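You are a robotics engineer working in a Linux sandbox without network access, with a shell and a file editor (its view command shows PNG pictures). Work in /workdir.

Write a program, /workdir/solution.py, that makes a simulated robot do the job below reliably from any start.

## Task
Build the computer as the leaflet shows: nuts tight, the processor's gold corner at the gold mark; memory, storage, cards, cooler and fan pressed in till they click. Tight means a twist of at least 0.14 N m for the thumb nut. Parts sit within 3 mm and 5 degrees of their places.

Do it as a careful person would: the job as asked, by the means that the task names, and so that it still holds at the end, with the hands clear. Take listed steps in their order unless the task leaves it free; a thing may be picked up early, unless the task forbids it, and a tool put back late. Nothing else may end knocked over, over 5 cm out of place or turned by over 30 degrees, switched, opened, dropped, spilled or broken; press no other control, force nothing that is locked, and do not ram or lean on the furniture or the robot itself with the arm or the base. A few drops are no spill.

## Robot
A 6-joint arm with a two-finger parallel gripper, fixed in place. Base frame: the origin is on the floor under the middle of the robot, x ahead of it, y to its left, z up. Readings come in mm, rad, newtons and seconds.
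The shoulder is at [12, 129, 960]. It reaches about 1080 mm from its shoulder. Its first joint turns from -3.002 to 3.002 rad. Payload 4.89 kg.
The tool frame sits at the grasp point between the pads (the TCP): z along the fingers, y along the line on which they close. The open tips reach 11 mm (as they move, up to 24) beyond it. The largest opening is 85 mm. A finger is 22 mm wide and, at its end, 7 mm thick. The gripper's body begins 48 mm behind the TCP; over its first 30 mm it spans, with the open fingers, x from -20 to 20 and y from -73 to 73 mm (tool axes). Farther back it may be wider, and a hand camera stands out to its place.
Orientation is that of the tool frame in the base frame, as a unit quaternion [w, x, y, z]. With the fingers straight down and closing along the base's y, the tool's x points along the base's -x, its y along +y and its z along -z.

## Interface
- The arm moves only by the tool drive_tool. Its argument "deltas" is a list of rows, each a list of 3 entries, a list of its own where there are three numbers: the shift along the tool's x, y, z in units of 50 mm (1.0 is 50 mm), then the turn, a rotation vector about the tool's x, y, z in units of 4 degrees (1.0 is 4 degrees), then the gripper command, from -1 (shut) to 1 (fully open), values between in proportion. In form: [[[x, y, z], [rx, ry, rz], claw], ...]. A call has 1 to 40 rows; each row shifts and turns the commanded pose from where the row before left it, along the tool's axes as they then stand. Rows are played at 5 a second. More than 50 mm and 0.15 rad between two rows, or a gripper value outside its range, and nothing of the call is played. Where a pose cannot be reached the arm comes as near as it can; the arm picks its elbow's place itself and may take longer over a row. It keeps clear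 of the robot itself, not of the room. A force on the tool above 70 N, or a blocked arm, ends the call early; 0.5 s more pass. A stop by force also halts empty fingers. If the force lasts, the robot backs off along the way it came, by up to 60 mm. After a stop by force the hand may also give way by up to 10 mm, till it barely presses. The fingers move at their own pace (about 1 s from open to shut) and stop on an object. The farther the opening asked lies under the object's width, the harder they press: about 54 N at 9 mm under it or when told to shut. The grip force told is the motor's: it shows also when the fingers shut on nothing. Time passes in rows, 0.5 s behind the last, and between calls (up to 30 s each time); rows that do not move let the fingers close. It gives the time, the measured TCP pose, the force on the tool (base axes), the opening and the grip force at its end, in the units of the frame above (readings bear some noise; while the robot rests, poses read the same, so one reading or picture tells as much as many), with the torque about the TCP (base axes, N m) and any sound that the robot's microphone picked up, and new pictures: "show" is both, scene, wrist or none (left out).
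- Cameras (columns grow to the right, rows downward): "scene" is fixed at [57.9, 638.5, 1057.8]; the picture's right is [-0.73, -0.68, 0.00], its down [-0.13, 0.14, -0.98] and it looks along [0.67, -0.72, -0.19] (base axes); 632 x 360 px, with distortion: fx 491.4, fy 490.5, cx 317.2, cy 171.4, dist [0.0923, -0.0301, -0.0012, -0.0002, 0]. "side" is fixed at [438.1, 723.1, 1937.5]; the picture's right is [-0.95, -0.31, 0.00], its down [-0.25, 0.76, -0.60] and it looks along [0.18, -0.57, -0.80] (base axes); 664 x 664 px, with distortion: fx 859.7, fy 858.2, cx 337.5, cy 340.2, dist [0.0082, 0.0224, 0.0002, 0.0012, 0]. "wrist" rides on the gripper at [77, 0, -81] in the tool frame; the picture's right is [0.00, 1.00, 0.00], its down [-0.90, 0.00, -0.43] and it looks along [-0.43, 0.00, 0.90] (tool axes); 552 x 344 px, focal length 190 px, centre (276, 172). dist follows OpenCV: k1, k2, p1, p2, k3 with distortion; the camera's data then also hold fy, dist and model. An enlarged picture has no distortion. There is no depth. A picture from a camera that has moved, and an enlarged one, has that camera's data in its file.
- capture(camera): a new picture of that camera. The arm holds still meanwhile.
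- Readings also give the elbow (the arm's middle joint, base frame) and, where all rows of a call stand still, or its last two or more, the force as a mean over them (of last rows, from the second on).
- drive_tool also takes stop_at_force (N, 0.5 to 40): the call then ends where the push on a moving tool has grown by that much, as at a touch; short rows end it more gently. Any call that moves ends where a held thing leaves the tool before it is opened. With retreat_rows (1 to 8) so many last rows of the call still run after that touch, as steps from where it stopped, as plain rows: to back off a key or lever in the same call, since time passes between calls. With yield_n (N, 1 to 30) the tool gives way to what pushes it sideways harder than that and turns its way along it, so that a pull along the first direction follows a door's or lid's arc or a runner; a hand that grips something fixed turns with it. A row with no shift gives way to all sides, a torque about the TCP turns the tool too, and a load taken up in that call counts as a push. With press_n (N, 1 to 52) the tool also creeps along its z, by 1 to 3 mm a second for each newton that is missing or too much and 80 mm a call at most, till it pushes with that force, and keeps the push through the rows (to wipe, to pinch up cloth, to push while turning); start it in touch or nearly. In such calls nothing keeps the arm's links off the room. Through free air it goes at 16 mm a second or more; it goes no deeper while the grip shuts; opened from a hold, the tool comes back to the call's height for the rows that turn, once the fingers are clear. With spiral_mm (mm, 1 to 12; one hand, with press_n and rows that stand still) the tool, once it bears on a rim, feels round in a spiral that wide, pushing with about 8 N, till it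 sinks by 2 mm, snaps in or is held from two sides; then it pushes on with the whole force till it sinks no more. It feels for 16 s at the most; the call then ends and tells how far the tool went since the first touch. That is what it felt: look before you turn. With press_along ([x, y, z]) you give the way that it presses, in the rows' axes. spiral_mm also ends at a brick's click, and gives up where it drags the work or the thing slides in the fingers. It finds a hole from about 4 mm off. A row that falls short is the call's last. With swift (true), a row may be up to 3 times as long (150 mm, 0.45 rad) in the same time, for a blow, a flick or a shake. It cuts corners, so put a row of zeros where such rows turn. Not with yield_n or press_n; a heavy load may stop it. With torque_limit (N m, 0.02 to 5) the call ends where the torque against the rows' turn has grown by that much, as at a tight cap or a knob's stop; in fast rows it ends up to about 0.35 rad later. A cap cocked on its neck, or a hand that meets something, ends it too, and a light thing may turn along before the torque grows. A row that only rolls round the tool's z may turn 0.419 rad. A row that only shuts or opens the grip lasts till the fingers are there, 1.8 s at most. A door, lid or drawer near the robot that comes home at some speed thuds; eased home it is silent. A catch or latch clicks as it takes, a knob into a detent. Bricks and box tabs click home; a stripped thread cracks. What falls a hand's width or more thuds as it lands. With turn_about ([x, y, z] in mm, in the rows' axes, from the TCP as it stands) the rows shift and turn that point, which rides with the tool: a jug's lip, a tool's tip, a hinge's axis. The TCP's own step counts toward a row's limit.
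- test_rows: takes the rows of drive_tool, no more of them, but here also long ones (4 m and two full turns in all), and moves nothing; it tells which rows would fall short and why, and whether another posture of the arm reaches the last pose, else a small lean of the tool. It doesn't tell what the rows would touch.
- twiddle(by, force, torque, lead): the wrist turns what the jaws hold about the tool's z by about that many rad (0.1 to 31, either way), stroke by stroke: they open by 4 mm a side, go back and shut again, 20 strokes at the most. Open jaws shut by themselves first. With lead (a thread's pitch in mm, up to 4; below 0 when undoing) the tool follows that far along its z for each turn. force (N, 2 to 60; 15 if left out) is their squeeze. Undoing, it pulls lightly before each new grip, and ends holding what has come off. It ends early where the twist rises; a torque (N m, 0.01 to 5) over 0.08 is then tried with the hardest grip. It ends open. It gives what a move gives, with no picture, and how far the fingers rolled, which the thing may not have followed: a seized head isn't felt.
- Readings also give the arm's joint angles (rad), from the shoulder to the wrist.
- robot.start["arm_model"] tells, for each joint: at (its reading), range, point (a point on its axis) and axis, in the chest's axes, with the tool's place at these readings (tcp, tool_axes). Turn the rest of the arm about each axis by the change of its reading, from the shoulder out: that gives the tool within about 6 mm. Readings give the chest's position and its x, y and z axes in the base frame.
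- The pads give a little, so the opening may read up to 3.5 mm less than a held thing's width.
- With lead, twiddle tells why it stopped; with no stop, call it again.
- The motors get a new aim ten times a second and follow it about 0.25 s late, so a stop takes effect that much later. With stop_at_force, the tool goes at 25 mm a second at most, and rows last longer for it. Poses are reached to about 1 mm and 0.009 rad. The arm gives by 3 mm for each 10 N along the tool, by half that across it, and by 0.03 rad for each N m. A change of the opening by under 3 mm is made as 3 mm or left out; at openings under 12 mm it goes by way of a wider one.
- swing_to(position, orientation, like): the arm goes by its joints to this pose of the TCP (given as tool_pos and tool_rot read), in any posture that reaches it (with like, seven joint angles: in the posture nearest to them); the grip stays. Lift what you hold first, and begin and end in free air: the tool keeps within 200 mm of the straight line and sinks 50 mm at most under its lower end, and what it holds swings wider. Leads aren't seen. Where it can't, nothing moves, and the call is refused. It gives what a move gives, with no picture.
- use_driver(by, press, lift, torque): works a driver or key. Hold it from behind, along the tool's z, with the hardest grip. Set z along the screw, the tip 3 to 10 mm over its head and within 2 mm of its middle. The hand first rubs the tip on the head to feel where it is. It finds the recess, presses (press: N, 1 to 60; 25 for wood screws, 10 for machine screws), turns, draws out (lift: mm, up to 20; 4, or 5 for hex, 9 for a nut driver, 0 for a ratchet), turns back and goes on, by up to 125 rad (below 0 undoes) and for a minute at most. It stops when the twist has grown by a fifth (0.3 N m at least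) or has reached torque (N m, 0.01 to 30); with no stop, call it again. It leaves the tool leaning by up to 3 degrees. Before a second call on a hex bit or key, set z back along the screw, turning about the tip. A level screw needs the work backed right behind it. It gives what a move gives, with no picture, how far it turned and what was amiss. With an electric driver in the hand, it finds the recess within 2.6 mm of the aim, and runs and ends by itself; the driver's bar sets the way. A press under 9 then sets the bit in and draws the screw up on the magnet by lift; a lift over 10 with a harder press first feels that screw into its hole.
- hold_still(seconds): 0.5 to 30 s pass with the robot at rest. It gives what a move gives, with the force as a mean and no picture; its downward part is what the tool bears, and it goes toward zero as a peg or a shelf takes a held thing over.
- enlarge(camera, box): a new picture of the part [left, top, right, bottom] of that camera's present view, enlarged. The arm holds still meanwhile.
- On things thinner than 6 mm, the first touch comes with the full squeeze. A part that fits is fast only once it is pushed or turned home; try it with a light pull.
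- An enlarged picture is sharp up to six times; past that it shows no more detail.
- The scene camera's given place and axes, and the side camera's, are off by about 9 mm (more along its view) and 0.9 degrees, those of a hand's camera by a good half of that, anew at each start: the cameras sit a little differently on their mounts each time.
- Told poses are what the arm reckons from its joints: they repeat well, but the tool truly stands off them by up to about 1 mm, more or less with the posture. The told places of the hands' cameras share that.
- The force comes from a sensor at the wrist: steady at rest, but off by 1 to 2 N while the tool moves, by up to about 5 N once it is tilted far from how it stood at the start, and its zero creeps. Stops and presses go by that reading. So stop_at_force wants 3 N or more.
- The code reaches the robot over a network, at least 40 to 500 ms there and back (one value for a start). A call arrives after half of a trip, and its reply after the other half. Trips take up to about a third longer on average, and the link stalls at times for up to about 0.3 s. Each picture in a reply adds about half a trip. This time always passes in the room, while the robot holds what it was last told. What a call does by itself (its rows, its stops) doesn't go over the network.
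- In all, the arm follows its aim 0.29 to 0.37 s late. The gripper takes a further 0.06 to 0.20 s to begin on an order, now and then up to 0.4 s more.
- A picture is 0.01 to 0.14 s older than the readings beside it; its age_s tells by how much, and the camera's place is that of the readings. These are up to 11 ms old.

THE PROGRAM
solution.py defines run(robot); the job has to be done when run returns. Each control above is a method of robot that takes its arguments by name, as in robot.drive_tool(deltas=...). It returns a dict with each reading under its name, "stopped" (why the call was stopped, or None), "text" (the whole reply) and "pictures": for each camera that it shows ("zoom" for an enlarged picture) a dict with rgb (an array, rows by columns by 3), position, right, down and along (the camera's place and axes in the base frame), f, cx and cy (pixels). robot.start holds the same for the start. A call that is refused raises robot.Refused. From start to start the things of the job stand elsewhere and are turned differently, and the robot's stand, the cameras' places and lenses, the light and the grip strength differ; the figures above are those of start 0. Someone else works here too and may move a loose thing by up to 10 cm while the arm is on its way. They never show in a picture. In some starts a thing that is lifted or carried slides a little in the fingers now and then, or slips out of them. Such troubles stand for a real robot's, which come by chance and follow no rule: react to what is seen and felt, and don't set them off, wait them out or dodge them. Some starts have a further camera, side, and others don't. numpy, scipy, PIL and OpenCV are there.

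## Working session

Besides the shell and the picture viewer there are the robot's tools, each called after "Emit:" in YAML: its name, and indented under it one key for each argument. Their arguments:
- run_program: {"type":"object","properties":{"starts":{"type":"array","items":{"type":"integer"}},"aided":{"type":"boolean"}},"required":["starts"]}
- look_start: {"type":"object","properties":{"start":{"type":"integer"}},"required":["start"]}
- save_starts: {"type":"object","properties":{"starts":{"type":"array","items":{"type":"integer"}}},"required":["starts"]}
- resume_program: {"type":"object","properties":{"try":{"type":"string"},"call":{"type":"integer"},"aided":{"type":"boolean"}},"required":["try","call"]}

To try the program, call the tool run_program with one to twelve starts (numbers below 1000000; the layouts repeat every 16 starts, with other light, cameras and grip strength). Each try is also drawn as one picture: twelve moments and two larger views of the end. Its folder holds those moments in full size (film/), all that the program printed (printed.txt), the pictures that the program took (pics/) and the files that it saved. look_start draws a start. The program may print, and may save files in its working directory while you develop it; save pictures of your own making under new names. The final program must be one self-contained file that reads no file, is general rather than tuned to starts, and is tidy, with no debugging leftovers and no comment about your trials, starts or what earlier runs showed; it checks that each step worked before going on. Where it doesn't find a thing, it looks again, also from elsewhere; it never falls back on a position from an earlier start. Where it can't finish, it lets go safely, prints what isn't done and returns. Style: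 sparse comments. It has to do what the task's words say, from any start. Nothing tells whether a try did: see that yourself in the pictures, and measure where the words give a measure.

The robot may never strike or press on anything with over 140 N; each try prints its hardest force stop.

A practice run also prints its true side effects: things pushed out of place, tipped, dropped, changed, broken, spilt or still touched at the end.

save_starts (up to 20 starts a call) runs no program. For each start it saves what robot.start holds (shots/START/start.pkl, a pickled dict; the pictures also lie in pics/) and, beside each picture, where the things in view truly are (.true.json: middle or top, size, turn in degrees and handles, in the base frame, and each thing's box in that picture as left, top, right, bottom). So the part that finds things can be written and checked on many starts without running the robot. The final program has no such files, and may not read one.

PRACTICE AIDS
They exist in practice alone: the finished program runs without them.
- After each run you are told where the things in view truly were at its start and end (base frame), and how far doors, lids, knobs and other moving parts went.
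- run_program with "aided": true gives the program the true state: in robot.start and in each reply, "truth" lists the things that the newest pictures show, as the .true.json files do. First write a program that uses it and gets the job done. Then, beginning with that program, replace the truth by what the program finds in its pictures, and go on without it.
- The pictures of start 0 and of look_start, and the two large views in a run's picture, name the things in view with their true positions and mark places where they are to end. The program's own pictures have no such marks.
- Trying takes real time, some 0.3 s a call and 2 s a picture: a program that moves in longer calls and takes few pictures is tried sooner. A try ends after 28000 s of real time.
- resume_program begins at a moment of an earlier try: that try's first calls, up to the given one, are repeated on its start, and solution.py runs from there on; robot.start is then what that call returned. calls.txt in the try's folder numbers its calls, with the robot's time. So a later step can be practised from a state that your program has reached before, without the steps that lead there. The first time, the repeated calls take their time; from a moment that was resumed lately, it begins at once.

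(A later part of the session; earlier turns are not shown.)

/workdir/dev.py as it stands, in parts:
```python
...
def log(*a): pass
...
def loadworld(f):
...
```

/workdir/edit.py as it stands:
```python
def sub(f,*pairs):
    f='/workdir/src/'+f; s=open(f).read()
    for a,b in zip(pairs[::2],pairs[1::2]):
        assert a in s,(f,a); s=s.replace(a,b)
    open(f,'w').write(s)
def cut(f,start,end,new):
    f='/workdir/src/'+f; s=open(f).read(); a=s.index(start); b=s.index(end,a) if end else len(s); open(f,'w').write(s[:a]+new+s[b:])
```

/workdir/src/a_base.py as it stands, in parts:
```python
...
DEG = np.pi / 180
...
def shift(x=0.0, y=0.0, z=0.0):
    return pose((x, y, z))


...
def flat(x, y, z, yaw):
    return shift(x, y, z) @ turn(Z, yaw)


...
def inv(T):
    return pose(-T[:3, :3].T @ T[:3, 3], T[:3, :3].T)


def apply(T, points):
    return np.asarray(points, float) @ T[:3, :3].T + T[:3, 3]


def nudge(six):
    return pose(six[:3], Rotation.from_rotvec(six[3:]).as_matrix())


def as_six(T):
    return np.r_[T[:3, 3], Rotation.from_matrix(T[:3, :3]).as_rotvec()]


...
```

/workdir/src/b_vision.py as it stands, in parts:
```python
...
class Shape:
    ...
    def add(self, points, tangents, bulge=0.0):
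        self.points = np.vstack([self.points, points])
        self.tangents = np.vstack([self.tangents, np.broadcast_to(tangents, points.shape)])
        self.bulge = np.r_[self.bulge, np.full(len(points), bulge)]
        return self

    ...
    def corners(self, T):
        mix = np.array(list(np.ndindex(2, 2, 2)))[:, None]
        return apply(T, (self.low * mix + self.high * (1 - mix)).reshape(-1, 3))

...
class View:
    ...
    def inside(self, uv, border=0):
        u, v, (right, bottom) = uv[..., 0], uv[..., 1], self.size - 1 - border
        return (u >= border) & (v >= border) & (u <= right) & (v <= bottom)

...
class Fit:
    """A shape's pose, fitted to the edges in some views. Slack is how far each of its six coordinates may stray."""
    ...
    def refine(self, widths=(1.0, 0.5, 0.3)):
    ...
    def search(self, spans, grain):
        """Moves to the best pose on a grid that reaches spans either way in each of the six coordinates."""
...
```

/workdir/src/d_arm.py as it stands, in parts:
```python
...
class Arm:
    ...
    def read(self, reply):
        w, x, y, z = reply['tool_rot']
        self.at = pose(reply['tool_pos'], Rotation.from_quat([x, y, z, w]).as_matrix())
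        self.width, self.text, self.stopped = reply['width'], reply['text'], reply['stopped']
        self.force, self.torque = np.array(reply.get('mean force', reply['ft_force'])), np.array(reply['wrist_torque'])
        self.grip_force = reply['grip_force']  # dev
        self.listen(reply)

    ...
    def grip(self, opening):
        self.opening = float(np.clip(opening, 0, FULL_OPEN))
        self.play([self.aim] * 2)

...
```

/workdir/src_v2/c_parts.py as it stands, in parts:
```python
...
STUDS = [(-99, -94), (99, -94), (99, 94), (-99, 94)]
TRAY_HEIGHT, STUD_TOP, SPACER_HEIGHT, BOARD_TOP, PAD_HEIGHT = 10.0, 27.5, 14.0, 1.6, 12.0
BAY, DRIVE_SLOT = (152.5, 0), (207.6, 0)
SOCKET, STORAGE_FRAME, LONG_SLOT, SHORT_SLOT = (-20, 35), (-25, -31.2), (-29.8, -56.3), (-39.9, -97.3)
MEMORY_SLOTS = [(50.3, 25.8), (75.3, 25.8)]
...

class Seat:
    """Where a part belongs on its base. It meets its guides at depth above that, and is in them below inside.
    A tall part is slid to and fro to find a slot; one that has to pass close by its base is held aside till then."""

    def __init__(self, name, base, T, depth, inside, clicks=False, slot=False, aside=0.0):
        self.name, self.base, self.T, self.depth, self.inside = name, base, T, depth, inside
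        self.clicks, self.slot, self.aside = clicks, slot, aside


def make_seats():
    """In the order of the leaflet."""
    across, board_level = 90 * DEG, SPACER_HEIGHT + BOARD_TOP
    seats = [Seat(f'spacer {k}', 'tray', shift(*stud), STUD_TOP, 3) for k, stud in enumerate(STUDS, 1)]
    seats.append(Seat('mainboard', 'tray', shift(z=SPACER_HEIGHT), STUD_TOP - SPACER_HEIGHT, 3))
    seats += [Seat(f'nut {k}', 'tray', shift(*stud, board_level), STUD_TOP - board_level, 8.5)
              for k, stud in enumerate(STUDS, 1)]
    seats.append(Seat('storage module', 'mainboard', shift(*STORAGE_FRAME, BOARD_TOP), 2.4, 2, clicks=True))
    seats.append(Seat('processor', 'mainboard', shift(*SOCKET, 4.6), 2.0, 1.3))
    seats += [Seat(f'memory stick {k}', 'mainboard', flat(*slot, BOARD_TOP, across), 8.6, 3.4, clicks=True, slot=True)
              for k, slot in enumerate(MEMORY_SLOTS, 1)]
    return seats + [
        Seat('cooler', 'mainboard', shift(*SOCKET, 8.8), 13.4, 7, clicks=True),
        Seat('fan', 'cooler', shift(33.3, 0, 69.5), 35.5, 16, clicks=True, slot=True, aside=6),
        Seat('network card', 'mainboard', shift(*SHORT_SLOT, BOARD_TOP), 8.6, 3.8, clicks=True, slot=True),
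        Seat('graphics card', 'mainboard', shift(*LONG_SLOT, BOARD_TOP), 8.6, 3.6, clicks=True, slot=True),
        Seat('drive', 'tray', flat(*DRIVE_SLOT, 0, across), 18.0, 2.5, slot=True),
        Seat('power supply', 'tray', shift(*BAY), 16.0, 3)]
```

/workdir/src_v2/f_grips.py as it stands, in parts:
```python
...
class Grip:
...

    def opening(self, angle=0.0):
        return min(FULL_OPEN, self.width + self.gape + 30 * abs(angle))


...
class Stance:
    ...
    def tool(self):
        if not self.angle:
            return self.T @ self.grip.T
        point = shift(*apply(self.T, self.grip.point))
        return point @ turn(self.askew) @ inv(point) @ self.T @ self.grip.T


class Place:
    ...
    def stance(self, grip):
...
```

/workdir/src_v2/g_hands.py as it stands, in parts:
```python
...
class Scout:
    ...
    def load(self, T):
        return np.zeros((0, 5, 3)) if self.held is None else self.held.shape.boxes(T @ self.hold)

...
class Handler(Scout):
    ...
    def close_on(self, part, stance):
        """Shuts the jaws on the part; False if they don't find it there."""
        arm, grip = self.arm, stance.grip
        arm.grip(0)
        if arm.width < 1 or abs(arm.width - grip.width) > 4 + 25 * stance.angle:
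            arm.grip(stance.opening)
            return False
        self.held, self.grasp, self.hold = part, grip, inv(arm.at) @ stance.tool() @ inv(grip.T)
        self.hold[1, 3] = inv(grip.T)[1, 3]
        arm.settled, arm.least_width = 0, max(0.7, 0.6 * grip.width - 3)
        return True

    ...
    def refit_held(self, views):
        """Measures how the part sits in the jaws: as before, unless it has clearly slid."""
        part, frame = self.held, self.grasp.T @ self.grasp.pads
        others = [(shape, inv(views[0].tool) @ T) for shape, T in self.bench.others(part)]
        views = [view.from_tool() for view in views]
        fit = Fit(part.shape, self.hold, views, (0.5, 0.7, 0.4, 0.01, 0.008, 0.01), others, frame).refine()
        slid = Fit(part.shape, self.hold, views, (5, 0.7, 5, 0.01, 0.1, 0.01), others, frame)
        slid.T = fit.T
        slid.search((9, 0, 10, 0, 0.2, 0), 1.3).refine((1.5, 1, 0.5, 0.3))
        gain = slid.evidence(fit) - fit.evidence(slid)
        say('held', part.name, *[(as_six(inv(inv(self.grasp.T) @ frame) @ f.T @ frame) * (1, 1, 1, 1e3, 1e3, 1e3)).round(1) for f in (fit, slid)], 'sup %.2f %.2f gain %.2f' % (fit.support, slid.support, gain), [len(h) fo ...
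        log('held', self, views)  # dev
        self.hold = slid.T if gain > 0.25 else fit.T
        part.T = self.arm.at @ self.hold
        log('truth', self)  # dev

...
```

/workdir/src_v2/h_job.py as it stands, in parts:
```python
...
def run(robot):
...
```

```bash
cd /workdir && cat sp.py ins.py && python3 sp.py 020 "network" 30 260 | head -60
```

```text
import glob,re,sys
from tr import seg
for name in sys.argv[2].split(','):
  for run in sorted(glob.glob('runs/%s_start*'%sys.argv[1]),key=lambda r:int(r.split('start')[1])):
    L=seg(run,name); out=[]; k=0; z0=0
    for l in L:
        if l.startswith('PLAN'): out=[re.sub(r' +',' ',l[len(name)+6:]).replace('0.0','0').replace(', ',',')[:34]]
        if l.startswith('held'): hd=re.sub(r' +',' ',l[l.index('['):l.index(']')+1])+(' SLID' if 'SLID' in l else '')
        m=re.match(r'  #\d+ ([\d.]+) n(\d+) at \[(.*?)\] e \[(.*?)\] \[(.*?)\] F \[(.*?)\]',l)
        if l.startswith('TOUCH'): out+= [hd,'T'+l.split()[-1]]
        if l.startswith('SLIDE'): out.append('s'+l.split()[-1])
        if m and 'spiral' in l: out.append('spiral %s r[%s]'%(re.sub(r'.*touch: ','',l.split('}')[-1]).split('|')[0].strip(),re.sub(' +',' ',m.group(5)))+' held'*('sank and' in l)+' LIMIT'*('limit' in l))
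        if m and 'snap' in l: out.append('snap@%s'%m.group(6).split()[2])
        if m and 'pop' in l: out.append('POP')
        if l.startswith('RESULT'):
            out.append('=> '+l.split()[-1]); k+=1
            if k>=int(sys.argv[3]): break
        if l.startswith('INSPECT') : break
    print(run[-2:],name[:3]+name[-1],' '.join(out)[:int(sys.argv[4]) if len(sys.argv)>4 else 200])
import sys,glob,re
# every insertion attempt: true-vs-hold, touch height, slide heights, result
want=sys.argv[2].split(',')
for w in want:
  for run in sorted(glob.glob('runs/%s_start*'%sys.argv[1]),key=lambda r:int(r.split('start')[1])):
    L=open(run+'/log.txt').read().split('\n'); cur=''; row=''; k=0; tr=''
    for l in L:
        if l.startswith('START'): cur=l[6:]; k=0; row=''; tr=''
        if not cur.startswith(w): continue
        if l.startswith('TRUE'): tr=re.sub(r' +',' ',l[l.index('vs nominal')+11:]).replace('vs hold','h')
        if l.startswith('held'): hd=re.sub(r' +',' ',l[l.index('['):l.index(']')+1])+(' SLID' if 'SLID' in l else '')
        if l.startswith('TOUCH'): row='%s %s T%s'%(hd,tr,l.split()[-1])
        if l.startswith('SLIDE'): row+=' s'+l.split()[-1]
        if l.startswith('REGRIP'): row+=' RG'
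        if l.startswith('RESULT'):
            k+=1
            if k<=int(sys.argv[3]): print(run[-2:],cur[:4]+cur[-1],row,'=> c'+l.split()[-3],l.split()[-1])
16 netk 
17 netk 
18 netk 
19 netk 
20 netk 
21 netk 
22 netk 
24 netk 
25 netk 
28 netk 
29 netk 
30 netk 
```

```bash
cd /workdir && cat tr.py; python3 sp.py 020 "network card,graphics card,memory stick 1,storage module" 3 330 | cut -c1-340
```

```text
import pickle,glob,sys,re
def seg(run,name):
    L=open(run+'/log.txt').read().split('\n'); out=[];on=False
    for l in L:
        if l.startswith('START'): on=l[6:]==name
        if on: out.append(l)
    return out
def show(run,name,thing=None,W=170,skip=True):
    last=None
    for l in seg(run,name):
        if l.startswith('  view'):
            n=int(l.split()[1])
            if thing:
                t=[x for x in pickle.load(open(run+'/t%03d.pkl'%n,'rb')) if x['name']==thing]
                print(' view',n,' '.join('%s y%d t%d z%s'%([int(c) for c in x['centre']],x['yaw'],x['tilt'],[int(c) for c in x['foot_top_z']]) for x in t))
            else: print(' view',n)
            continue
        if 'cand' in l or l.startswith('route') or 'checkpoint' in l or l.startswith('base'): continue
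        l=re.sub(' +',' ',l).replace('np.float64','').replace('array','').replace('[ ','[').replace('stop_at_force','saf').replace("'press_n': ",'P').replace("'spiral_mm': ",'S').replace('the tool went since the first touch','went')
        l=re.sub(r'(\.\d\d)\d+',r'\1',l); l=re.sub(r' M \[[^]]*\]','',l)
        print(l[:W])
if __name__=='__main__':
    a=sys.argv; run=glob.glob('runs/%s_start%s'%(a[1],a[2]))[0]
    show(run,a[3],a[4] if len(a)>4 and a[4] else None,int(a[5]) if len(a)>5 else 170)
16 netd (((0,-1.5,50),0,0),0) 0.5 True 0 snap@24. => -0.0
17 netd (((0,-1.5,50),0,0),0) 0.5 True 0 spiral [-0.5, 1.6, -0.9] r[-23 5 8] => 7.9 spiral [-1.0, -1.9, -7.2] r[ 35 -10 8] held snap@11.1 => 1.4
18 netd (((0,-1.5,50),0,45),0) 3.6 True 0 spiral [-3.1, 2.9, -7.4] r[-47 -38 12] held snap@10.6 => 5.4
19 netd (((0,-1.5,50),0,0),0) 0.4 True 0 spiral [2.1, 0.9, -6.8] r[-10 29 15] held snap@10.8 => -0.5
20 netd (((0,-1.5,50),0,8),0) 1.1 True 0 => 2.4 => 2.7 spiral [-2.7, -1.8, 0.0] r[ 6 -5 98] => -25.3
21 netd (((0,-1.5,50),0,0),0) 0.4 True 0 spiral [0.2, -4.2, -6.7] r[74 8 16] held snap@12.6 => 0.4
22 netd (((0,-1.5,50),0,38),6) 8.7 True 0 => -0.7
24 netd (((0,-1.5,50),0,0),0) 0.4 True 0 spiral [-0.8, 2.0, -0.4] r[-20 1 -17] snap@29. => 0.5
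25 netd (((0,-1.5,50),0,15),0) 1.5 True 0 spiral [-3.0, 5.9, -7.6] r[-35 -37 -13] held snap@10.4 => 2.1
28 netd (((0,-1.5,50),0,0),0) 0.5 True 0 spiral [-3.3, -3.5, -6.6] r[ 46 -39 24] held snap@11. => 0.2
29 netd (((0,-1.5,50),0,30),0) 2.5 True 0 spiral [-0.7, 2.3, -7.2] r[-2 26 -2] held snap@12. => 6.0
30 netd (((0,-1.5,50),0,0),0) 0.5 True 0 spiral [-2.3, -4.6, -6.3] r[ 72 -30 16] held => 6.9 snap@24.2 => -0.3
16 grad (((5,-7.3,59),0,30),0) 2.5 True 0 snap@27.2 => 0.6
17 grad (((5,-7.3,59),0,30),0) 2.5 True 0 snap@21.8 => 0.1
18 grad (((-36,-7.3,59),0,52),18) 18.6 Tru => 0.0
19 grad (((5,-7.3,59),0,22),0) 2.2 True 0 snap@45.4 => 0.1
20 grad (((5,-7.3,59),0,52),4) 8.5 True 0
21 grad (((5,-7.3,59),0,0),0) 0.4 True 0 snap@30.4 => -0.7
22 grad None inf True 0
24 grad (((-25,-7.3,59),0,8),0) 2.5 True 0 snap@28.3 => 0.8
25 grad (((-25,-7.3,59),0,45),0) 5.8 True 
28 grad (((5,-7.3,59),0,0),0) 0.5 True 0 snap@22.6 => -1.3
29 grad (((-36,-7.3,59),0,52),10) 13.9 Tru spiral [1.2, 4.1, -8.1] r[-81 -22 23] held => 2.1 => -0.8
30 grad (((5,-7.3,59),0,30),0) 2.7 True 0 snap@22.3 => 0.7
16 mem1 (((0,0,30),0,0),0) 0.2 True 0 spiral [-0.1, -0.1, -5.7] r[ 1 -3 2] held snap@11.4 => 0.5
17 mem1 (((0,0,30),0,0),0) 0.2 True 0 snap@19.5 => 0.6
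18 mem1 (((0,0,30),0,15),0) 1.3 True 0 snap@22.4 => -1.5
19 mem1 (((0,0,30),0,0),0) 0.2 True 0 spiral [0.6, -0.6, -6.9] r[13 14 -1] held snap@11.2 => 0.3
20 mem1 (((0,0,30),0,0),0) 4.5 True 0
21 mem1 None inf True 0
22 mem1 (((0,0,30),0,8),0) 1.2 True 0 spiral [-1.2, 0.6, -0.7] r[ -4 -25 -8] => 8.2 spiral [-1.1, -1.0, -6.1] r[ 9 -3 -6] held snap@10.3 => 5.1
24 mem1 (((-42,0,30),0,0),0) 2.5 True 0 spiral [-2.6, -0.4, -5.1] r[ 3 -67 5] held => 6.7 spiral [-2.2, 1.3, -5.0] r[-25 -46 -3] held => 2.6 snap@47.7 => -3.1
25 mem1 (((0,0,30),0,0),0) 0.2 True 0
28 mem1 (((0,0,30),0,0),0) 0.2 True 0 snap@21.4 => 0.4
29 mem1 (((0,0,30),0,0),0) 0.2 True 0
30 mem1 (((0,0,30),0,0),0) 0.2 True 0 spiral [0.5, 0.9, -5.5] r[-20 14 2] held snap@9.7 => 0.4
16 stoe (((0,0,14),0,0),0) 2.5 True 0 spiral [-0.4, 0.1, -1.2] r[-3 -1 10] held snap@11.7 => -0.5
17 stoe (((0,0,14),0,8),0) 3.6 True 0 spiral [-0.7, 0.2, -1.2] r[-6 -5 3] held snap@13.1 => 0.3
18 stoe (((0,0,14),0,0),0) 2.3 True 0 spiral [-5.4, 0.5, -3.3] r[-1 -1 -3] held snap@11. => -0.7
19 stoe (((0,0,14),0,0),0) 2.5 True 0 spiral [0.2, 0.1, -1.3] r[-4 8 9] held snap@10.5 => 0.1
20 stoe (((0,0,14),90,0),0) 6.1 True 0 spiral [-0.4, -0.2, -1.4] r[ 4 -2 -2] held snap@11.8 => -0.7
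21 stoe (((0,0,14),0,0),0) 2.4 True 0 spiral [0.1, 0.1, -3.4] r[5 4 1] held snap@13.7 => -1.2
22 stoe (((0,0,14),90,15),0) 7.0 True 0 spiral [2.8, -1.0, -0.3] r[-2 60 13] => 0.2
24 stoe (((-14,0,14),0,22),0) 6.3 True 0 spiral [-0.3, 0.3, 0.1] r[2 2 7] held => 1.4
25 stoe (((0,0,14),90,0),0) 6.2 True 0 spiral [0.5, 0.6, -1.3] r[ 3 -1 9] held snap@11.3 => -0.8
28 stoe None inf True 133
29 stoe (((0,0,14),90,0),0) 6.2 True 0 spiral [-1.7, -0.4, -3.6] r[ 4 -2 -6] held snap@14.7 => 0.5
30 stoe (((0,0,14),0,0),0) 2.6 True 0 spiral [0.2, -0.1, -1.1] r[ 0 1 -1] held snap@10.6 => -0.3
```

```bash
cd /workdir && python3 ins.py 022 "memory,network,graphics,storage" 2 | cut -c1-150 | head -90
```

```text
32 memo1 [-0.1 0.7 -0.3 -2.5 -0.8 -0.6] [-0.3 0.7 -0.6] h [-0.2 -0.1 -0.3] tilt 0 T8.2 s5.7 s5.7 s5.5 => c0 6.7
32 memo1 [-0.1 1. -0.4 -7.1 -4.9 0.1] [-1. 0.8 -0.2] h [-0.8 -0.3 0.1] tilt 0 T7.8 s5.8 s5.4 s5.4 => c0 6.5
32 memo2 [-0.8 0.7 -0.5 -7.2 -0.4 1.5] [-1.1 0.3 -0.8] h [-0.3 -0.5 -0.4] tilt 0 T7.7 s4.1 s3.8 s3.7 => c0 3.9
32 memo2 [-0.5 0.9 -0.7 -9.1 -7.2 2.4] [-1.3 0.1 -0.9] h [-0.6 -0.9 -0.2] tilt 1 T7.6 s4.1 s4.0 s3.9 => c0 3.8
34 memo1 [ 1. -0. 1.1 -2.8 -3.5 -1.7] [ 1.4 -1. 2.2] h [ 0.4 -1.1 1. ] tilt 1 T7.8 s5.2 s5.1 s5.0 => c0 5.1
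34 memo1 [ 0.1 0.3 1.4 -0.8 -9.8 -2. ] [ 1. -0.3 1.6] h [ 1.1 -0.6 0.2] tilt 0 T7.6 s5.0 s5.2 s5.1 => c0 5.4
34 memo2 [ 1.5 0.4 1.5 -12.1 -7.9 -7.2] [ 0.3 -0.1 2.8] h [-1. -0.6 1.3] tilt 0 T12.8 s12.8 s11.9 s11.7 => c0 11.2
34 memo2 [ 0.5 0.3 1. -5.9 -10.5 -4.8] [-0.2 0.1 1.1] h [-0.6 -0.2 0.1] tilt 0 T12.8 s12.1 s11.7 s11.6 => c0 11.3
36 memo2 [ -0.4 0.6 -0.3 -12.3 0.4 -0.2] [-0.4 0.4 0.6] h [-0. -0.3 0.9] tilt 0 T4.7 => c1 0.4
37 memo1 [ 0.8 -0.3 0.7 -0.6 3.3 0.9] [1.1 0.7 1.5] h [0.2 1. 0.8] tilt 1 T5.8 s4.8 s4.8 s4.7 => c0 5.1
37 memo1 [ 1.1 -0.2 0.7 0.1 2.4 -1.9] [1.2 0.5 1.4] h [-0. 0.7 0.7] tilt 0 T5.7 s4.8 s4.8 s3.8 => c0 3.6
37 memo2 [-0.6 -0.5 -0.5 2.9 -5. 2.6] [1.4 0.6 0.2] h [2. 1.1 0.7] tilt 0 T6.8 => c0 3.6
37 memo2 [-0.1 -0.7 -1.5 -0.8 -7. 9. ] [ 1.3 0.4 -0. ] h [1.5 1. 1.5] tilt 4 T4.1 s3.8 s4.0 s3.9 => c0 4.2
38 memo1 [ 0.3 -0.3 -0.4 -16.1 8.1 7.8] [ 1.9 -0.4 0.4] h [ 1.5 -0.3 0.8] tilt 0 T8.2 s6.2 s5.7 s5.6 => c0 6.3
38 memo1 [ 0.3 -0.7 -0.2 -15.7 6.3 7.5] [ 1.9 -0.4 0.5] h [1.5 0.1 0.7] tilt 1 T6.9 s5.8 s5.6 s5.5 => c0 6.3
38 memo2 [-0.5 -0.2 0.1 -2.7 2.1 2. ] [1.2 0.2 0.9] h [1.7 0.4 0.9] tilt 0 T7.3 s5.4 s5.4 s5.4 => c0 5.8
38 memo2 [-0.9 -0.7 1. -0.4 2. 9.2] [0.9 0.1 2.3] h [1.8 0.8 1.4] tilt 0 T7.7 s4.8 s5.1 s5.0 => c0 5.4
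39 memo1 [ 1.3 -0.4 0.5 -6.6 0.6 3.5] [0.6 0.9 1.7] h [-0.7 1.2 1.2] tilt 0 T4.7 s3.5 s3.4 => c1 0.1
39 memo2 [ 0.2 0. -0.6 -4.9 -9.5 6.4] [-0.1 1.4 0.9] h [-0.2 1.4 1.5] tilt 0 T7.4 s6.0 s6.0 s5.8 => c0 7.0
39 memo2 [ -0.3 0.1 -0.8 1. -11.9 1.7] [0.1 1.7 1.1] h [0.5 1.6 1.9] tilt 0 T7.0 s6.0 s5.9 s5.7 => c0 6.9
41 memo1 [ 0.8 0.2 1.2 -13.2 -0.9 4. ] [1.7 0.8 2.5] h [1. 0.4 1.2] tilt 0 T7.9 s5.5 s5.4 s5.4 => c0 6.1
41 memo1 [ 0.8 0.5 1.2 -19.9 0.1 3.4] [1.7 0.4 2.3] h [ 0.9 -0.3 1.1] tilt 1 T7.1 s5.3 s5.5 s5.3 => c0 6.6
41 memo2 [ -1.6 0.5 0.4 -13.7 2.7 9.1] [-0.3 0.1 1.3] h [ 1.3 -0.6 0.9] tilt 1 T5.6 s5.4 s4.2 s3.7 => c0 3.6
41 memo2 [ -1.3 0.5 0.4 -15.9 3.1 4.2] [-0.4 0.1 1.8] h [ 0.9 -0.6 1.4] tilt 1 T5.2 s4.2 s3.7 => c1 -0.2
42 memo1 [ 0.9 0.7 0.4 -15.3 0.1 2.3] [-0.8 0.2 0.2] h [-1.7 -0.6 -0.2] tilt 1 T6.9 s5.4 s5.7 s5.5 => c0 6.4
42 memo1 [ 1.1 0.3 0.3 -23.3 -1.2 0.7] [-0.7 0. 0.3] h [-1.9 -0.6 0. ] tilt 1 T8.0 s5.2 s5.4 s5.4 => c0 6.1
42 memo2 [ 0.9 0.5 0.8 -11.5 -7.8 0.5] [-0.6 0.3 0.3] h [-1.4 -0.4 -0.5] tilt 1 T4.3 => c1 0.5
43 memo1 [ 0.2 0.4 0.3 -13.4 -5.2 -3.5] [-0.4 0.3 2. ] h [-0.6 -0.2 1.7] tilt 1 T4.4 => c1 0.4
43 memo2 [ 0.7 0.4 -1.3 29.5 -4.3 -0.8] [0.1 0.1 1. ] h [-0.6 0.1 2.3] tilt 1 T6.9 s5.7 s5.8 s5.8 => c0 6.6
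43 memo2 [ 0.7 0.1 -1. 41.6 -4.6 -0.5] [-0. -0.4 1.1] h [-0.6 -0.1 2.1] tilt 2 T7.9 s5.7 s5.7 s5.6 => c0 6.4
44 memo1 [ 0.6 -0.5 -0.3 -16.7 0.6 4.2] [0.5 0.2 0.9] h [-0.1 0.5 1.2] tilt 1 T7.8 s5.9 s6.0 s5.9 => c0 6.4
44 memo1 [ 0.9 -0.5 -0.5 -17.7 -0.6 3.3] [0.2 0.4 0.8] h [-0.6 0.6 1.3] tilt 1 T7.9 s5.9 s5.8 s5.8 => c0 6.3
44 memo2 [ 0.4 -0.5 -1.2 -7.2 2.7 4. ] [-0.1 -0. 0.2] h [-0.5 0.4 1.4] tilt 0 T7.3 s4.5 s4.5 s4.5 => c0 4.5
44 memo2 [ 0.6 -0.3 -0.9 -13.2 2.1 3.1] [0.6 0.4 0.7] h [0. 0.6 1.6] tilt 1 T7.9 s4.4 s4.5 s4.4 => c0 4.5
45 memo1 [ 0.4 -0.1 0.9 -16.7 5.2 1.7] [0.4 0.5 0.9] h [-0. 0.4 -0.1] tilt 0 T5.7 s3.8 s3.5 => c1 0.5
47 memo1 [ -0.2 0.8 -1.1 -16.2 3.3 0.3] [-1.2 0.3 -0. ] h [-1.1 -0.7 1.1] tilt 1 T8.3 s5.9 s6.0 s5.8 => c0 6.7
47 memo1 [ -0.2 0.8 -1.1 -26.6 -0.3 -0.8] [-1.6 0.6 0.5] h [-1.4 -0.5 1.6] tilt 1 T8.5 s6.4 s6.1 s5.8 => c0 6.8
47 memo2 [ -0.1 0.8 -1.4 -13.2 2. 0.7] [-1. -0.2 -0.3] h [-0.9 -1.1 1.1] tilt 0 T8.7 s6.4 s6.4 s6.4 => c0 6.9
47 memo2 [ 0.1 1.1 -1.3 -24.7 -0.7 -0.2] [-1. 0.8 0.1] h [-1.2 -0.6 1.3] tilt 1 T8.7 s6.1 s6.0 s6.0 => c0 6.8
32 netwd [ 0.7 -0.2 -0.8 -7. -5.5 -1.8]  T6.8 s5.2 s5.3 s5.2 => c0 6.6
32 netwd [ 0.8 -0.1 -0.5 -6. -8.4 0.2]  T6.9 s5.0 s4.6 s4.8 => c0 6.6
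34 netwd [ -2.6 2. 5.5 -16.8 23. -28.8]  T5.0 s4.0 s3.9 s3.8 => c0 4.1
34 netwd [ -3.2 2.1 5.5 -13.7 28.2 -29.8]  T5.7 s4.1 s4.0 s4.3 => c0 4.1
36 netwd [-0.1 -0.1 0.7 -3.8 3.6 9.6]  T-3.4 => c-2 -26.9
36 netwd [-0. -0.1 0.8 -5.4 6.4 6.9]  T-3.8 => c-2 -27.1
38 netwd [ -1.1 0.9 2.2 -1.6 -19.1 -0.7]  T7.4 s5.3 s5.4 s5.3 => c0 6.0
38 netwd [ -0.9 0.9 2. -4.7 -20. 2.1]  T6.8 s5.2 s5.2 s5.3 => c0 6.0
39 netwd [ 1.6 -0.6 -0.2 -12. 7.1 -9.1]  T6.1 s6.1 s5.0 s5.0 => c0 6.3
39 netwd [ 2.6 -1.1 -0.1 -10.3 6.4 -7.9]  T6.0 s6.0 s5.0 s4.8 => c0 6.2
41 netwd [-1.1 -0.8 0.6 10.7 0.9 49.1]  T9.6 s7.7 s7.5 s7.8 => c0 8.0
41 netwd [-1.1 -1. 0.6 11.8 5. 49.2]  T9.1 s7.8 s7.5 s7.6 => c0 8.1
42 netwd [ 1.7 -0.9 -0. -2.2 18.7 8.5]  T6.9 s6.9 s5.7 s5.9 => c0 7.5
42 netwd [ 2.2 -0.6 0.4 -0.6 30. 6.5]  T6.4 s6.3 s6.4 s6.4 => c0 5.8
43 netwd [ 2. -0.4 -0.3 -7.6 5.3 -0.4]  T6.7 s6.7 s6.5 s6.5 => c0 5.9
43 netwd [ 1.9 -0.7 -0.4 -0.6 3.7 -3.5]  T6.5 s6.5 s5.1 s5.0 => c0 6.1
44 netwd [-0.6 -0.3 0.9 2.7 -8. 4.4]  T6.7 s5.6 s5.5 s5.4 => c0 6.7
44 netwd [-0.9 -0.3 1. 6.3 1.2 10.8]  T7.4 s5.1 s5.7 s5.5 => c0 5.8
45 netwd [-0.5 -0.4 3.8 -5.4 0.7 4.6]  T7.4 s5.6 s5.5 s5.5 => c0 6.5
45 netwd [-0.6 -0.2 3.8 -4.7 5. 4.9]  T7.5 s5.2 s5.3 s5.4 => c0 6.5
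47 netwd [ 1.6 -0.6 -0.5 -3.9 10.2 -3.1]  T7.0 s7.0 s5.7 s6.0 => c0 7.1
47 netwd [ 2.7 -0.6 -0.7 2.8 17.5 -4.1]  T7.0 s6.8 s6.8 s7.0 => c0 7.0
32 grapd [ 1. 0.1 -1.5 -0.6 7.8 -3. ]  T8.6 s8.5 s8.4 s4.0 RG => c0 3.6
32 grapd [ -0.7 -0. 1.7 -42. 39.3 -1.9]  T7.8 s7.6 s7.4 s3.9 => c0 4.0
36 grapd [ 1.5 1. -0.1 -17. -35.9 -18.2]  T7.3 s7.3 s7.4 s7.3 => c0 7.4
36 grapd [ 1.5 1.2 -0.1 -15.5 -31.4 -16.2]  T7.5 s7.4 s7.2 s7.2 => c0 7.3
37 grapd [ -1. -0.5 -0.4 -35.4 -7.3 0.5]  T5.6 => c1 -1.7
38 grapd [ 5.8 0.7 8.8 9.5 96.4 -22. ]  T10.4 s10.4 s9.4 s5.8 RG => c1 1.4
39 grapd [-0.9 -1.5 0.6 9.6 -1. 2.6]  T4.5 => c1 -0.1
41 grapd [ 1.7 1.3 2.6 4.5 6.2 -4.5]  T9.0 s8.7 s8.5 s8.2 => c0 8.3
41 grapd [ 2.1 1.6 2.7 -2.2 12. -3.4]  T8.1 s7.9 s8.0 s7.7 => c0 7.9
43 grapd [ 1.5 -0.6 -1.7 -40.3 -3.6 4.3]  T12.2 s12.2 s12.4 s12.2 => c0 12.6
43 grapd [ 1.2 -0.8 -1.4 -24. -3.6 1.6]  T12.1 s12.1 s11.9 s12.1 => c0 12.2
44 grapd [ -1.4 0.1 -0.1 -61.7 -0.6 -0.8]  T11.4 s11.4 s11.7 s11.4 => c0 11.4
44 grapd [ -1.2 -0.1 -0.3 -63.9 -3.1 -1.5]  T11.4 s11.4 s11.4 s11.5 => c0 11.4
47 grapd [ 0.1 -0.5 1.4 21.2 -1.4 -3.7]  T1.4 => c1 -1.2
32 store [-0.8 -0.1 0.5 4.1 1.2 -2.2] [-0.8 0.5 -1. ] h [ 0. 0.6 -1.5] tilt 0 T0.5 => c1 -1.0
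34 store [ 0.1 0.5 -0.4 -2.2 -1.9 0.9] [ 0.7 -0.5 0.2] h [ 0.6 -1. 0.6] tilt 0 T1.9 => c1 -2.5
36 store [ 0.2 0.2 -1.1 1.4 -8.5 -0.1] [-0.6 -0.2 -1.7] h [-0.7 -0.4 -0.4] tilt 0 T1.4 RG => c1 0.2
37 store [-1.5 -0.9 -1.2 6.3 -0.4 -1.3] [-0.5 -0.2 -1.1] h [1. 0.8 0.1] tilt 0 T1.0 => c1 0.0
38 store [ 1.9 0.3 -0.8 -0. -11.7 0. ] [ 1.9 0.1 -0.3] h [ 0.1 -0.2 0.4] tilt 0 T0.8 RG => c1 -1.7
39 store [ 0.2 -0.9 -1.1 11.1 0.6 -2.1] [ 1.6 -0.8 0.9] h [1.4 0.2 2. ] tilt 0 T2.6 => c0 2.9
39 store [ 0.7 -1.2 -2.2 12.7 7.8 -0. ] [ 1.6 -0.7 -0.4] h [0.9 0.6 1.8] tilt 0 T3.0 => c0 3.5
41 store [ 1.7 -0.5 -1.4 10. 2.1 -3.4] [-2.2 -0.4 -0. ] h [-3.9 0.2 2.7] tilt 2 T4.6 => c1 1.6
42 store [ 0.2 -0.7 2.7 1.5 -77.6 -0.8] [ 0.3 -0. 2.2] h [ 0.8 0.7 -1.6] tilt 0 T0.4 => c1 -1.1
43 store [-0.2 -0.5 -0.2 8.6 -8.7 -3.5] [ 0.4 -0.2 -0.2] h [0.7 0.3 0.1] tilt 0 T1.2 => c1 -0.5
45 store [ 0.4 0.3 -0.2 -1.3 -3.9 0.4] [ 0.9 0.7 -1. ] h [ 0.4 0.4 -0.9] tilt 0 T0.7 => c0 -0.7
45 store [ 0.2 0.2 -0.5 -0.2 -8. 1.4] [ 0.7 0.1 -1.5] h [ 0.6 -0.1 -1.1] tilt 1 T0.8 => c0 -0.2
47 store [ 1.7 -0.6 -2.8 14.4 0.8 0.2] [ 0.8 -0.5 -0.2] h [-1. 0.3 2.6] tilt 0 T3.8 => c1 2.4
```

```bash
cd /workdir && cp -r src src_v3 && python3 - <<'F'
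from edit import *
cut('c_parts.py','class Seat:',None,'''class Seat:
    """Where a part belongs on its base. It meets its guides at depth above that, and is in them below inside.
    One that goes into a slot has a tab, which reaches that far either way along its x. One that has to pass close by
    its base is held aside till then."""

    def __init__(self, name, base, T, depth, inside, clicks=False, tab=0.0, aside=0.0):
        self.name, self.base, self.T, self.depth, self.inside = name, base, T, depth, inside
        self.clicks, self.tab, self.aside = clicks, tab, aside


def make_seats():
    """In the order of the leaflet."""
    across, board_level = 90 * DEG, SPACER_HEIGHT + BOARD_TOP
    seats = [Seat(f'spacer {k}', 'tray', shift(*stud), STUD_TOP, 3) for k, stud in enumerate(STUDS, 1)]
    seats.append(Seat('mainboard', 'tray', shift(z=SPACER_HEIGHT), STUD_TOP - SPACER_HEIGHT, 3))
    seats += [Seat(f'nut {k}', 'tray', shift(*stud, board_level), STUD_TOP - board_level, 8.5)
              for k, stud in enumerate(STUDS, 1)]
    seats.append(Seat('storage module', 'mainboard', shift(*STORAGE_FRAME, BOARD_TOP), 2.4, 2, clicks=True))
    seats.append(Seat('processor', 'mainboard', shift(*SOCKET, 4.6), 2.0, 1.3))
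    seats += [Seat(f'memory stick {k}', 'mainboard', flat(*slot, BOARD_TOP, across), 6.5, 5.5, clicks=True, tab=64)
              for k, slot in enumerate(MEMORY_SLOTS, 1)]
    return seats + [
        Seat('cooler', 'mainboard', shift(*SOCKET, 8.8), 13.4, 7, clicks=True),
        Seat('fan', 'cooler', shift(33, 0, 69.5), 35.5, 16, clicks=True, aside=6),
        Seat('network card', 'mainboard', shift(*SHORT_SLOT, BOARD_TOP), 6.3, 5.3, clicks=True, tab=10),
        Seat('graphics card', 'mainboard', shift(*LONG_SLOT, BOARD_TOP), 6.3, 5.3, clicks=True, tab=42),
        Seat('drive', 'tray', flat(*DRIVE_SLOT, 0, across), 18.0, 3, tab=49.8),
        Seat('power supply', 'tray', shift(*BAY), 16.0, 3)]


''')
sub('g_hands.py','''        self.held, self.grasp, self.hold = part, grip, inv(arm.at) @ stance.tool() @ inv(grip.T)
        self.hold[1, 3] = inv(grip.T)[1, 3]
''','''        self.held, self.grasp, self.hold = part, grip, grip.between_pads(inv(arm.at) @ stance.tool() @ inv(grip.T))
''',
'''        fit = Fit(part.shape, self.hold, views, (0.5, 0.7, 0.4, 0.01, 0.008, 0.01), others, frame).refine()
        slid = Fit(part.shape, self.hold, views, (5, 0.7, 5, 0.01, 0.1, 0.01), others, frame)
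''','''        fit = Fit(part.shape, self.hold, views, (0.03, 0.5, 0.03, 0.005, 0.001, 0.005), others, frame).refine()
        slid = Fit(part.shape, self.hold, views, (5, 0.5, 5, 0.005, 0.1, 0.005), others, frame)
''',
'''        self.hold = slid.T if gain > 0.25 else fit.T
''','''        if gain > 0.25:
            self.hold = self.grasp.between_pads(slid.T)
''')
sub('f_grips.py','''    def opening(self, angle=0.0):
''','''    def between_pads(self, hold):
        """The part's pose in the tool's frame, with no other change from this grip than flat pads allow."""
        change = as_six(inv(self.pads) @ hold @ self.T @ self.pads) * (1, 0, 1, 0, 1, 0)
        return self.pads @ nudge(change) @ inv(self.T @ self.pads)

    def opening(self, angle=0.0):
''')
F
cat exp/inhand.py | head -50; ls runs/022_start32 | sed 's/[0-9]\+//' | sort | uniq -c
```

```text
from dev import *
import re
P=make_parts(); NM={'nut':'thumb nut'}
def inhand(tag,kinds):
  for run in sorted(glob.glob('runs/%s_start*'%tag)):
    L=open(run+'/log.txt').read().split('\n'); cp=None; n=None; out=[]; first=False
    for l in L:
        m=re.match(r'== checkpoint (\d+) taken',l)
        if m: cp=pickle.load(open('%s/cp%03d.pkl'%(run,int(m[1])),'rb')); first=True
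        if l.startswith('  view'): n=int(l.split()[1])
        if l.startswith('held') and first:
            first=False; part=P[cp['held']]
            if part.kind not in kinds: continue
            tool=pickle.load(open('%s/v%03d.pkl'%(run,n),'rb'))['tool']; T=tool@cp['taken']
            c=part.shape.corners(np.eye(4)); mid=(c.min(0)+c.max(0))/2; est=apply(T,mid)
            th=[t for t in pickle.load(open('%s/t%03d.pkl'%(run,n),'rb')) if t['name']==NM.get(part.kind,part.kind)]
            if not th: continue
            t=min(th,key=lambda t:np.linalg.norm(t['centre']-est)); d=(t['centre']-est)@T[:3,:3]
            out.append('%s %d,%d,%d t%d'%(part.kind[:3],*np.round(d),t['tilt']))
    print(run[-2:],' | '.join(out))
      1 calls.txt
     65 cp.pkl
     15 f.pkl
      1 film
      1 film.png
     44 h.pkl
      1 log.txt
      1 pics
      1 printed.txt
      1 solution.py
    235 t.pkl
    235 v.pkl
```

```bash
cd /workdir && cat > exp/held_test.py <<'F'
from dev import *
import dev,re
NM={'nut':'thumb nut'}
def go(run,kinds):
    L=open(run+'/log.txt').read().split('\n'); hs=sorted(int(f[-8:-4].lstrip('/h')) if False else int(re.search(r'h(\d+)\.pkl',f)[1]) for f in glob.glob(run+'/h*.pkl'))
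    taken=[int(l.split()[2]) for l in L if l.startswith('== checkpoint') and 'taken' in l]; out=[]; seen=set()
    for t in taken:
        n=min([h for h in hs if h>t],default=None)
        if n is None or n-t>8: continue
        b,views,part=loadworld(run+'/h%03d.pkl'%n)
        if part.kind not in kinds or part.name in seen: continue
        seen.add(part.name)
        b.hold=b.grasp.between_pads(b.hold); h0=b.hold; msg=[]
        dev.say=lambda *a: msg.append(a)
        b.refit_held(views)
        c=part.shape.corners(np.eye(4)); mid=(c.min(0)+c.max(0))/2
        th=[x for x in pickle.load(open('%s/t%03d.pkl'%(run,views[0].n),'rb')) if x['name']==NM.get(part.kind,part.kind)]
        e=lambda h:(min((np.array(x['centre'])-apply(b.arm.at@h,mid) for x in th),key=np.linalg.norm)@b.arm.at[:3,:3])[[0,2]].round(1) if th else ''
        a=msg[0]
        if float(a[4].split()[-1])>0.1 or (th and np.abs(e(h0)).max()>1.9):
            print(run[-2:],part.name[:4]+part.name[-1],'nom',e(h0),'slid',a[3][[0,2,4]],a[4],a[-1],e(b.hold) if a[-1] else '',flush=True)
if __name__=='__main__':
    for r in sorted(glob.glob('runs/022_start*'))[int(sys.argv[1])::2]: go(r,sys.argv[2].split(','))
F
time (for k in 0 1; do OMP_NUM_THREADS=1 python3 -m exp.held_test $k "storage module,memory stick,processor,cooler,drive,network card,graphics card,fan,power supply,mainboard" > /tmp/h$k.txt 2>&1 & done; wait); cat /tmp/h0.txt /tmp/h1.txt | sed 's/  */ /g' | sort -k2,2
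```

```text
36 coolr nom [ 2. -0.8] slid [ 2.3 -0.5 19.7] sup 0.68 0.81 gain 0.18 
37 coolr nom [-0.3 -0.4] slid [-0.7 0.5 8.9] sup 0.65 0.88 gain 0.55 SLID [0.3 0.5]
38 coolr nom [0.2 0.9] slid [-0.8 -0.7 -0.3] sup 0.45 0.80 gain 0.40 SLID [1.5 1.2]
41 coolr nom [0.7 0.8] slid [-0.5 0.7 3. ] sup 0.61 0.70 gain 0.22 
42 coolr nom [-0.5 -0.4] slid [-0.4 0.7 12.2] sup 0.52 0.59 gain 0.13 
44 coolr nom [ 0.4 -0.6] slid [-0.2 -0.2 12.1] sup 0.58 0.63 gain 0.59 SLID [ 0.3 -1.1]
32 drive nom [-1.1 -0.4] slid [-1.4 0.1 -5.4] sup 0.60 0.75 gain 0.67 SLID [ 0. -0.9]
37 drive nom [-0.7 0.6] slid [ -2. -0.8 -16.7] sup 0.61 0.69 gain 0.13 
38 drive nom [0.4 3.6] slid [ -2.3 0.9 -21.8] sup 0.61 0.91 gain 0.68 SLID [2.3 1.2]
39 drive nom [ 0.7 -0.4] slid [ 2.4 -2.5 2.6] sup 0.49 0.69 gain 0.38 SLID [-1.9 1.5]
41 drive nom [ 1.3 -0.2] slid [-1.9 -2.3 9.2] sup 0.57 0.78 gain 0.32 SLID [1.1 1.9]
42 drive nom [-0.2 -0.6] slid [ 0.8 -1.2 -8.4] sup 0.54 0.68 gain 0.25 SLID [-2. 0.4]
44 drive nom [0.7 0. ] slid [ 0.7 -1.3 1. ] sup 0.52 0.88 gain 0.60 SLID [-0.8 1. ]
45 drive nom [ 0.2 -1.3] slid [ 0.4 -3.3 9.7] sup 0.55 0.92 gain 0.62 SLID [-0.5 1. ]
34 fann nom slid [ -0.3 0.8 -24.9] sup 0.58 0.69 gain 0.14 
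36 fann nom slid [-3.5 4.8 71.6] sup 0.50 0.64 gain 0.20 
37 fann nom slid [ 0.1 0.3 -6.8] sup 0.34 0.61 gain 0.73 SLID 
38 fann nom slid [ -1.7 2.6 -14.1] sup 0.58 0.75 gain 0.33 SLID 
42 fann nom slid [ 0.4 -0.3 -28.3] sup 0.69 0.71 gain 0.14 
43 fann nom slid [-1.2 -0.3 -3.8] sup 0.59 0.65 gain 0.38 SLID 
44 fann nom slid [ 1.4 -0.1 32.8] sup 0.68 0.73 gain 0.16 
47 fann nom slid [-1.2 0.4 -0.2] sup 0.59 0.66 gain 0.20 
32 grapd nom slid [ 0.4 -3. -18. ] sup 0.57 0.67 gain 0.12 
36 grapd nom slid [ 1.4 0.5 -35.4] sup 0.66 0.93 gain 0.58 SLID 
38 grapd nom slid [ 5.9 8.7 91.3] sup 0.47 0.74 gain 0.37 SLID 
41 grapd nom slid [ 1.8 2.3 10.5] sup 0.48 0.69 gain 0.31 SLID 
47 grapd nom slid [-4.5 1.5 -2.4] sup 0.71 0.80 gain 0.22 
34 maind nom [ 1.4 -0.6] slid [ 1.2 -2.1 9.7] sup 0.73 0.75 gain 0.12 
37 maind nom [1.3 0. ] slid [ 0.1 -0.3 4.9] sup 0.76 0.80 gain 0.37 SLID [ 0.2 -0.1]
39 maind nom [ 0.3 -0.1] slid [-0.2 -1.9 4.7] sup 0.71 0.73 gain 0.30 SLID [-0. 1.4]
41 maind nom [-0.8 0.8] slid [-2.4 -0.5 4. ] sup 0.62 0.76 gain 0.30 SLID [0.7 1.1]
43 maind nom [-0.2 1.1] slid [-0.8 -0.5 11.4] sup 0.65 0.78 gain 0.26 SLID [-0. 2.2]
44 maind nom [0.6 0. ] slid [-1.1 0.1 2.9] sup 0.89 0.93 gain 0.12 
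47 maind nom [-1. 0.2] slid [0.2 0.3 5.5] sup 0.66 0.78 gain 0.20 
34 memo1 nom [0.7 1.9] slid [-0.7 1.7 -3.9] sup 0.55 0.64 gain 0.16 
38 memo1 nom [0.8 0.7] slid [ 0.2 -0.5 7.4] sup 0.64 0.82 gain 0.39 SLID [1.6 0.9]
39 memo1 nom [0.3 1.3] slid [ 1.4 0.5 -0.1] sup 0.65 0.76 gain 0.62 SLID [-0.8 1.2]
42 memo1 nom [-0.9 -0. ] slid [ 0.9 0.4 -0.8] sup 0.75 0.76 gain 0.37 SLID [-1.7 -0.2]
44 memo1 nom [0.9 0.9] slid [ 0.6 -0.3 -1.8] sup 0.55 0.75 gain 0.63 SLID [-0.1 1.1]
47 memo1 nom [-1.1 0.4] slid [-0.2 -1.3 3. ] sup 0.67 0.83 gain 0.27 SLID [-1.1 1.3]
34 memo2 nom [-0.5 2.7] slid [-1.4 3.8 2.2] sup 0.45 0.69 gain 0.28 SLID [ 1.7 -1. ]
37 memo2 nom [1.1 0.4] slid [-0.7 1.3 7. ] sup 0.49 0.61 gain 0.19 
38 memo2 nom [2.2 2.5] slid [-0.7 0.2 3.5] sup 0.68 0.70 gain 0.00 
41 memo2 nom [0.5 1.2] slid [-1.8 0.6 2. ] sup 0.74 0.75 gain 0.70 SLID [1.5 0.7]
42 memo2 nom [-0.7 0. ] slid [ 1.3 0.8 -7.5] sup 0.58 0.77 gain 0.38 SLID [-1.8 -0.6]
43 memo2 nom [-0.6 1.4] slid [ 0.8 -1.5 -1.2] sup 0.62 0.68 gain 0.14 
44 memo2 nom [0.4 0.7] slid [ 0.5 -1.3 2. ] sup 0.64 0.83 gain 0.27 SLID [-0.6 1.5]
47 memo2 nom [-1.4 -0. ] slid [-0.2 -1.3 2.3] sup 0.51 0.74 gain 0.34 SLID [-0.9 1. ]
32 netwd nom slid [ 0.7 -1. -3.5] sup 0.73 0.85 gain 0.14 
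34 netwd nom slid [-2.6 5.3 21. ] sup 0.33 0.69 gain 0.60 SLID 
38 netwd nom slid [ -1.1 2.3 -18.7] sup 0.51 0.87 gain 0.61 SLID 
41 netwd nom slid [0.6 0.3 4.8] sup 0.71 0.89 gain 0.47 SLID 
43 netwd nom slid [ 2.3 -0.4 7.4] sup 0.68 0.82 gain 0.39 SLID 
44 netwd nom slid [ -0.8 1.5 -15.6] sup 0.68 0.86 gain 0.53 SLID 
45 netwd nom slid [-1. 3.5 7.6] sup 0.60 0.91 gain 0.58 SLID 
32 powey nom [-0.7 0.8] slid [ 0.2 2.1 -0.3] sup 0.57 0.69 gain 0.27 SLID [-0.6 -1.3]
34 powey nom [1. 2.3] slid [-0.1 5.4 2.1] sup 0.43 0.63 gain 0.38 SLID [ 0.8 -2.3]
36 powey nom [-2.4 1. ] slid [ -2.6 -1.2 -88.5] sup 0.62 0.95 gain 0.68 SLID [1.9 1.4]
37 powey nom [-0. 0.3] slid [-0. 0.2 20.6] sup 0.62 0.65 gain 0.13 
38 powey nom [2.1 2.9] slid [-1.8 1.9 10.3] sup 0.52 0.79 gain 0.33 SLID [3.5 1.1]
39 powey nom [0.1 0.8] slid [0.9 1.2 1. ] sup 0.40 0.73 gain 0.44 SLID [-1.2 -0.9]
41 powey nom [0.8 1.7] slid [0.2 1.8 9.1] sup 0.64 0.70 gain 0.14 
42 powey nom [-0.1 1.5] slid [ 0.3 3.7 -4.7] sup 0.44 0.77 gain 0.33 SLID [-0.4 -1.5]
43 powey nom [-1.1 1.5] slid [-0.8 1.6 -2.6] sup 0.50 0.63 gain 0.28 SLID [-0.5 -0.1]
44 powey nom [1.2 2. ] slid [2.7 1.9 5.8] sup 0.38 0.74 gain 0.48 SLID [-1.2 0.6]
45 powey nom [1.3 0.3] slid [1.9 1.1 0.4] sup 0.48 0.81 gain 0.40 SLID [-0.7 -0.8]
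32 procr nom [0.6 0. ] slid [ 1.4 -0.1 -14.4] sup 0.50 0.89 gain 0.47 SLID [-0.1 -0.5]
34 procr nom [0.2 1.1] slid [ 0.4 -2.3 23.4] sup 0.77 0.83 gain 0.18 
38 procr nom [ 0.8 -0.6] slid [-0. -1.9 6.2] sup 0.76 0.92 gain 0.21 
39 procr nom [1.5 0.1] slid [ 2.3 -3.5 21. ] sup 0.71 0.85 gain 0.18 
43 procr nom [-0.5 0.8] slid [ 0.4 -2.1 7. ] sup 0.80 0.88 gain 0.14 
44 procr nom [2.5 0.3] slid [ 1.2 -1. 11.1] sup 0.87 0.88 gain 0.00 
47 procr nom [ 0.3 -1.1] slid [ 0.5 -3.2 17.1] sup 0.62 0.92 gain 0.47 SLID [-0.6 1.1]
38 store nom [0.4 0.1] slid [ 0.3 -0.7 -13.8] sup 0.78 0.98 gain 0.20 
39 store nom [1.7 0.6] slid [-3.3 0.8 2.4] sup 0.92 0.95 gain 0.35 SLID [4.9 0.1]
41 store nom [-2.4 1.7] slid [ 3.3 -1.6 7.9] sup 0.79 0.79 gain 0.19 
42 store nom [-0.2 2. ] slid [ 0.5 2.8 -76. ] sup 0.74 0.97 gain 0.42 SLID [ 0.2 -1.3]
43 store nom [0.5 0.7] slid [ 0.4 -1.4 -5.9] sup 0.86 0.88 gain 0.17 
real	0m29.897s
user	0m56.715s
sys	0m1.017s
```

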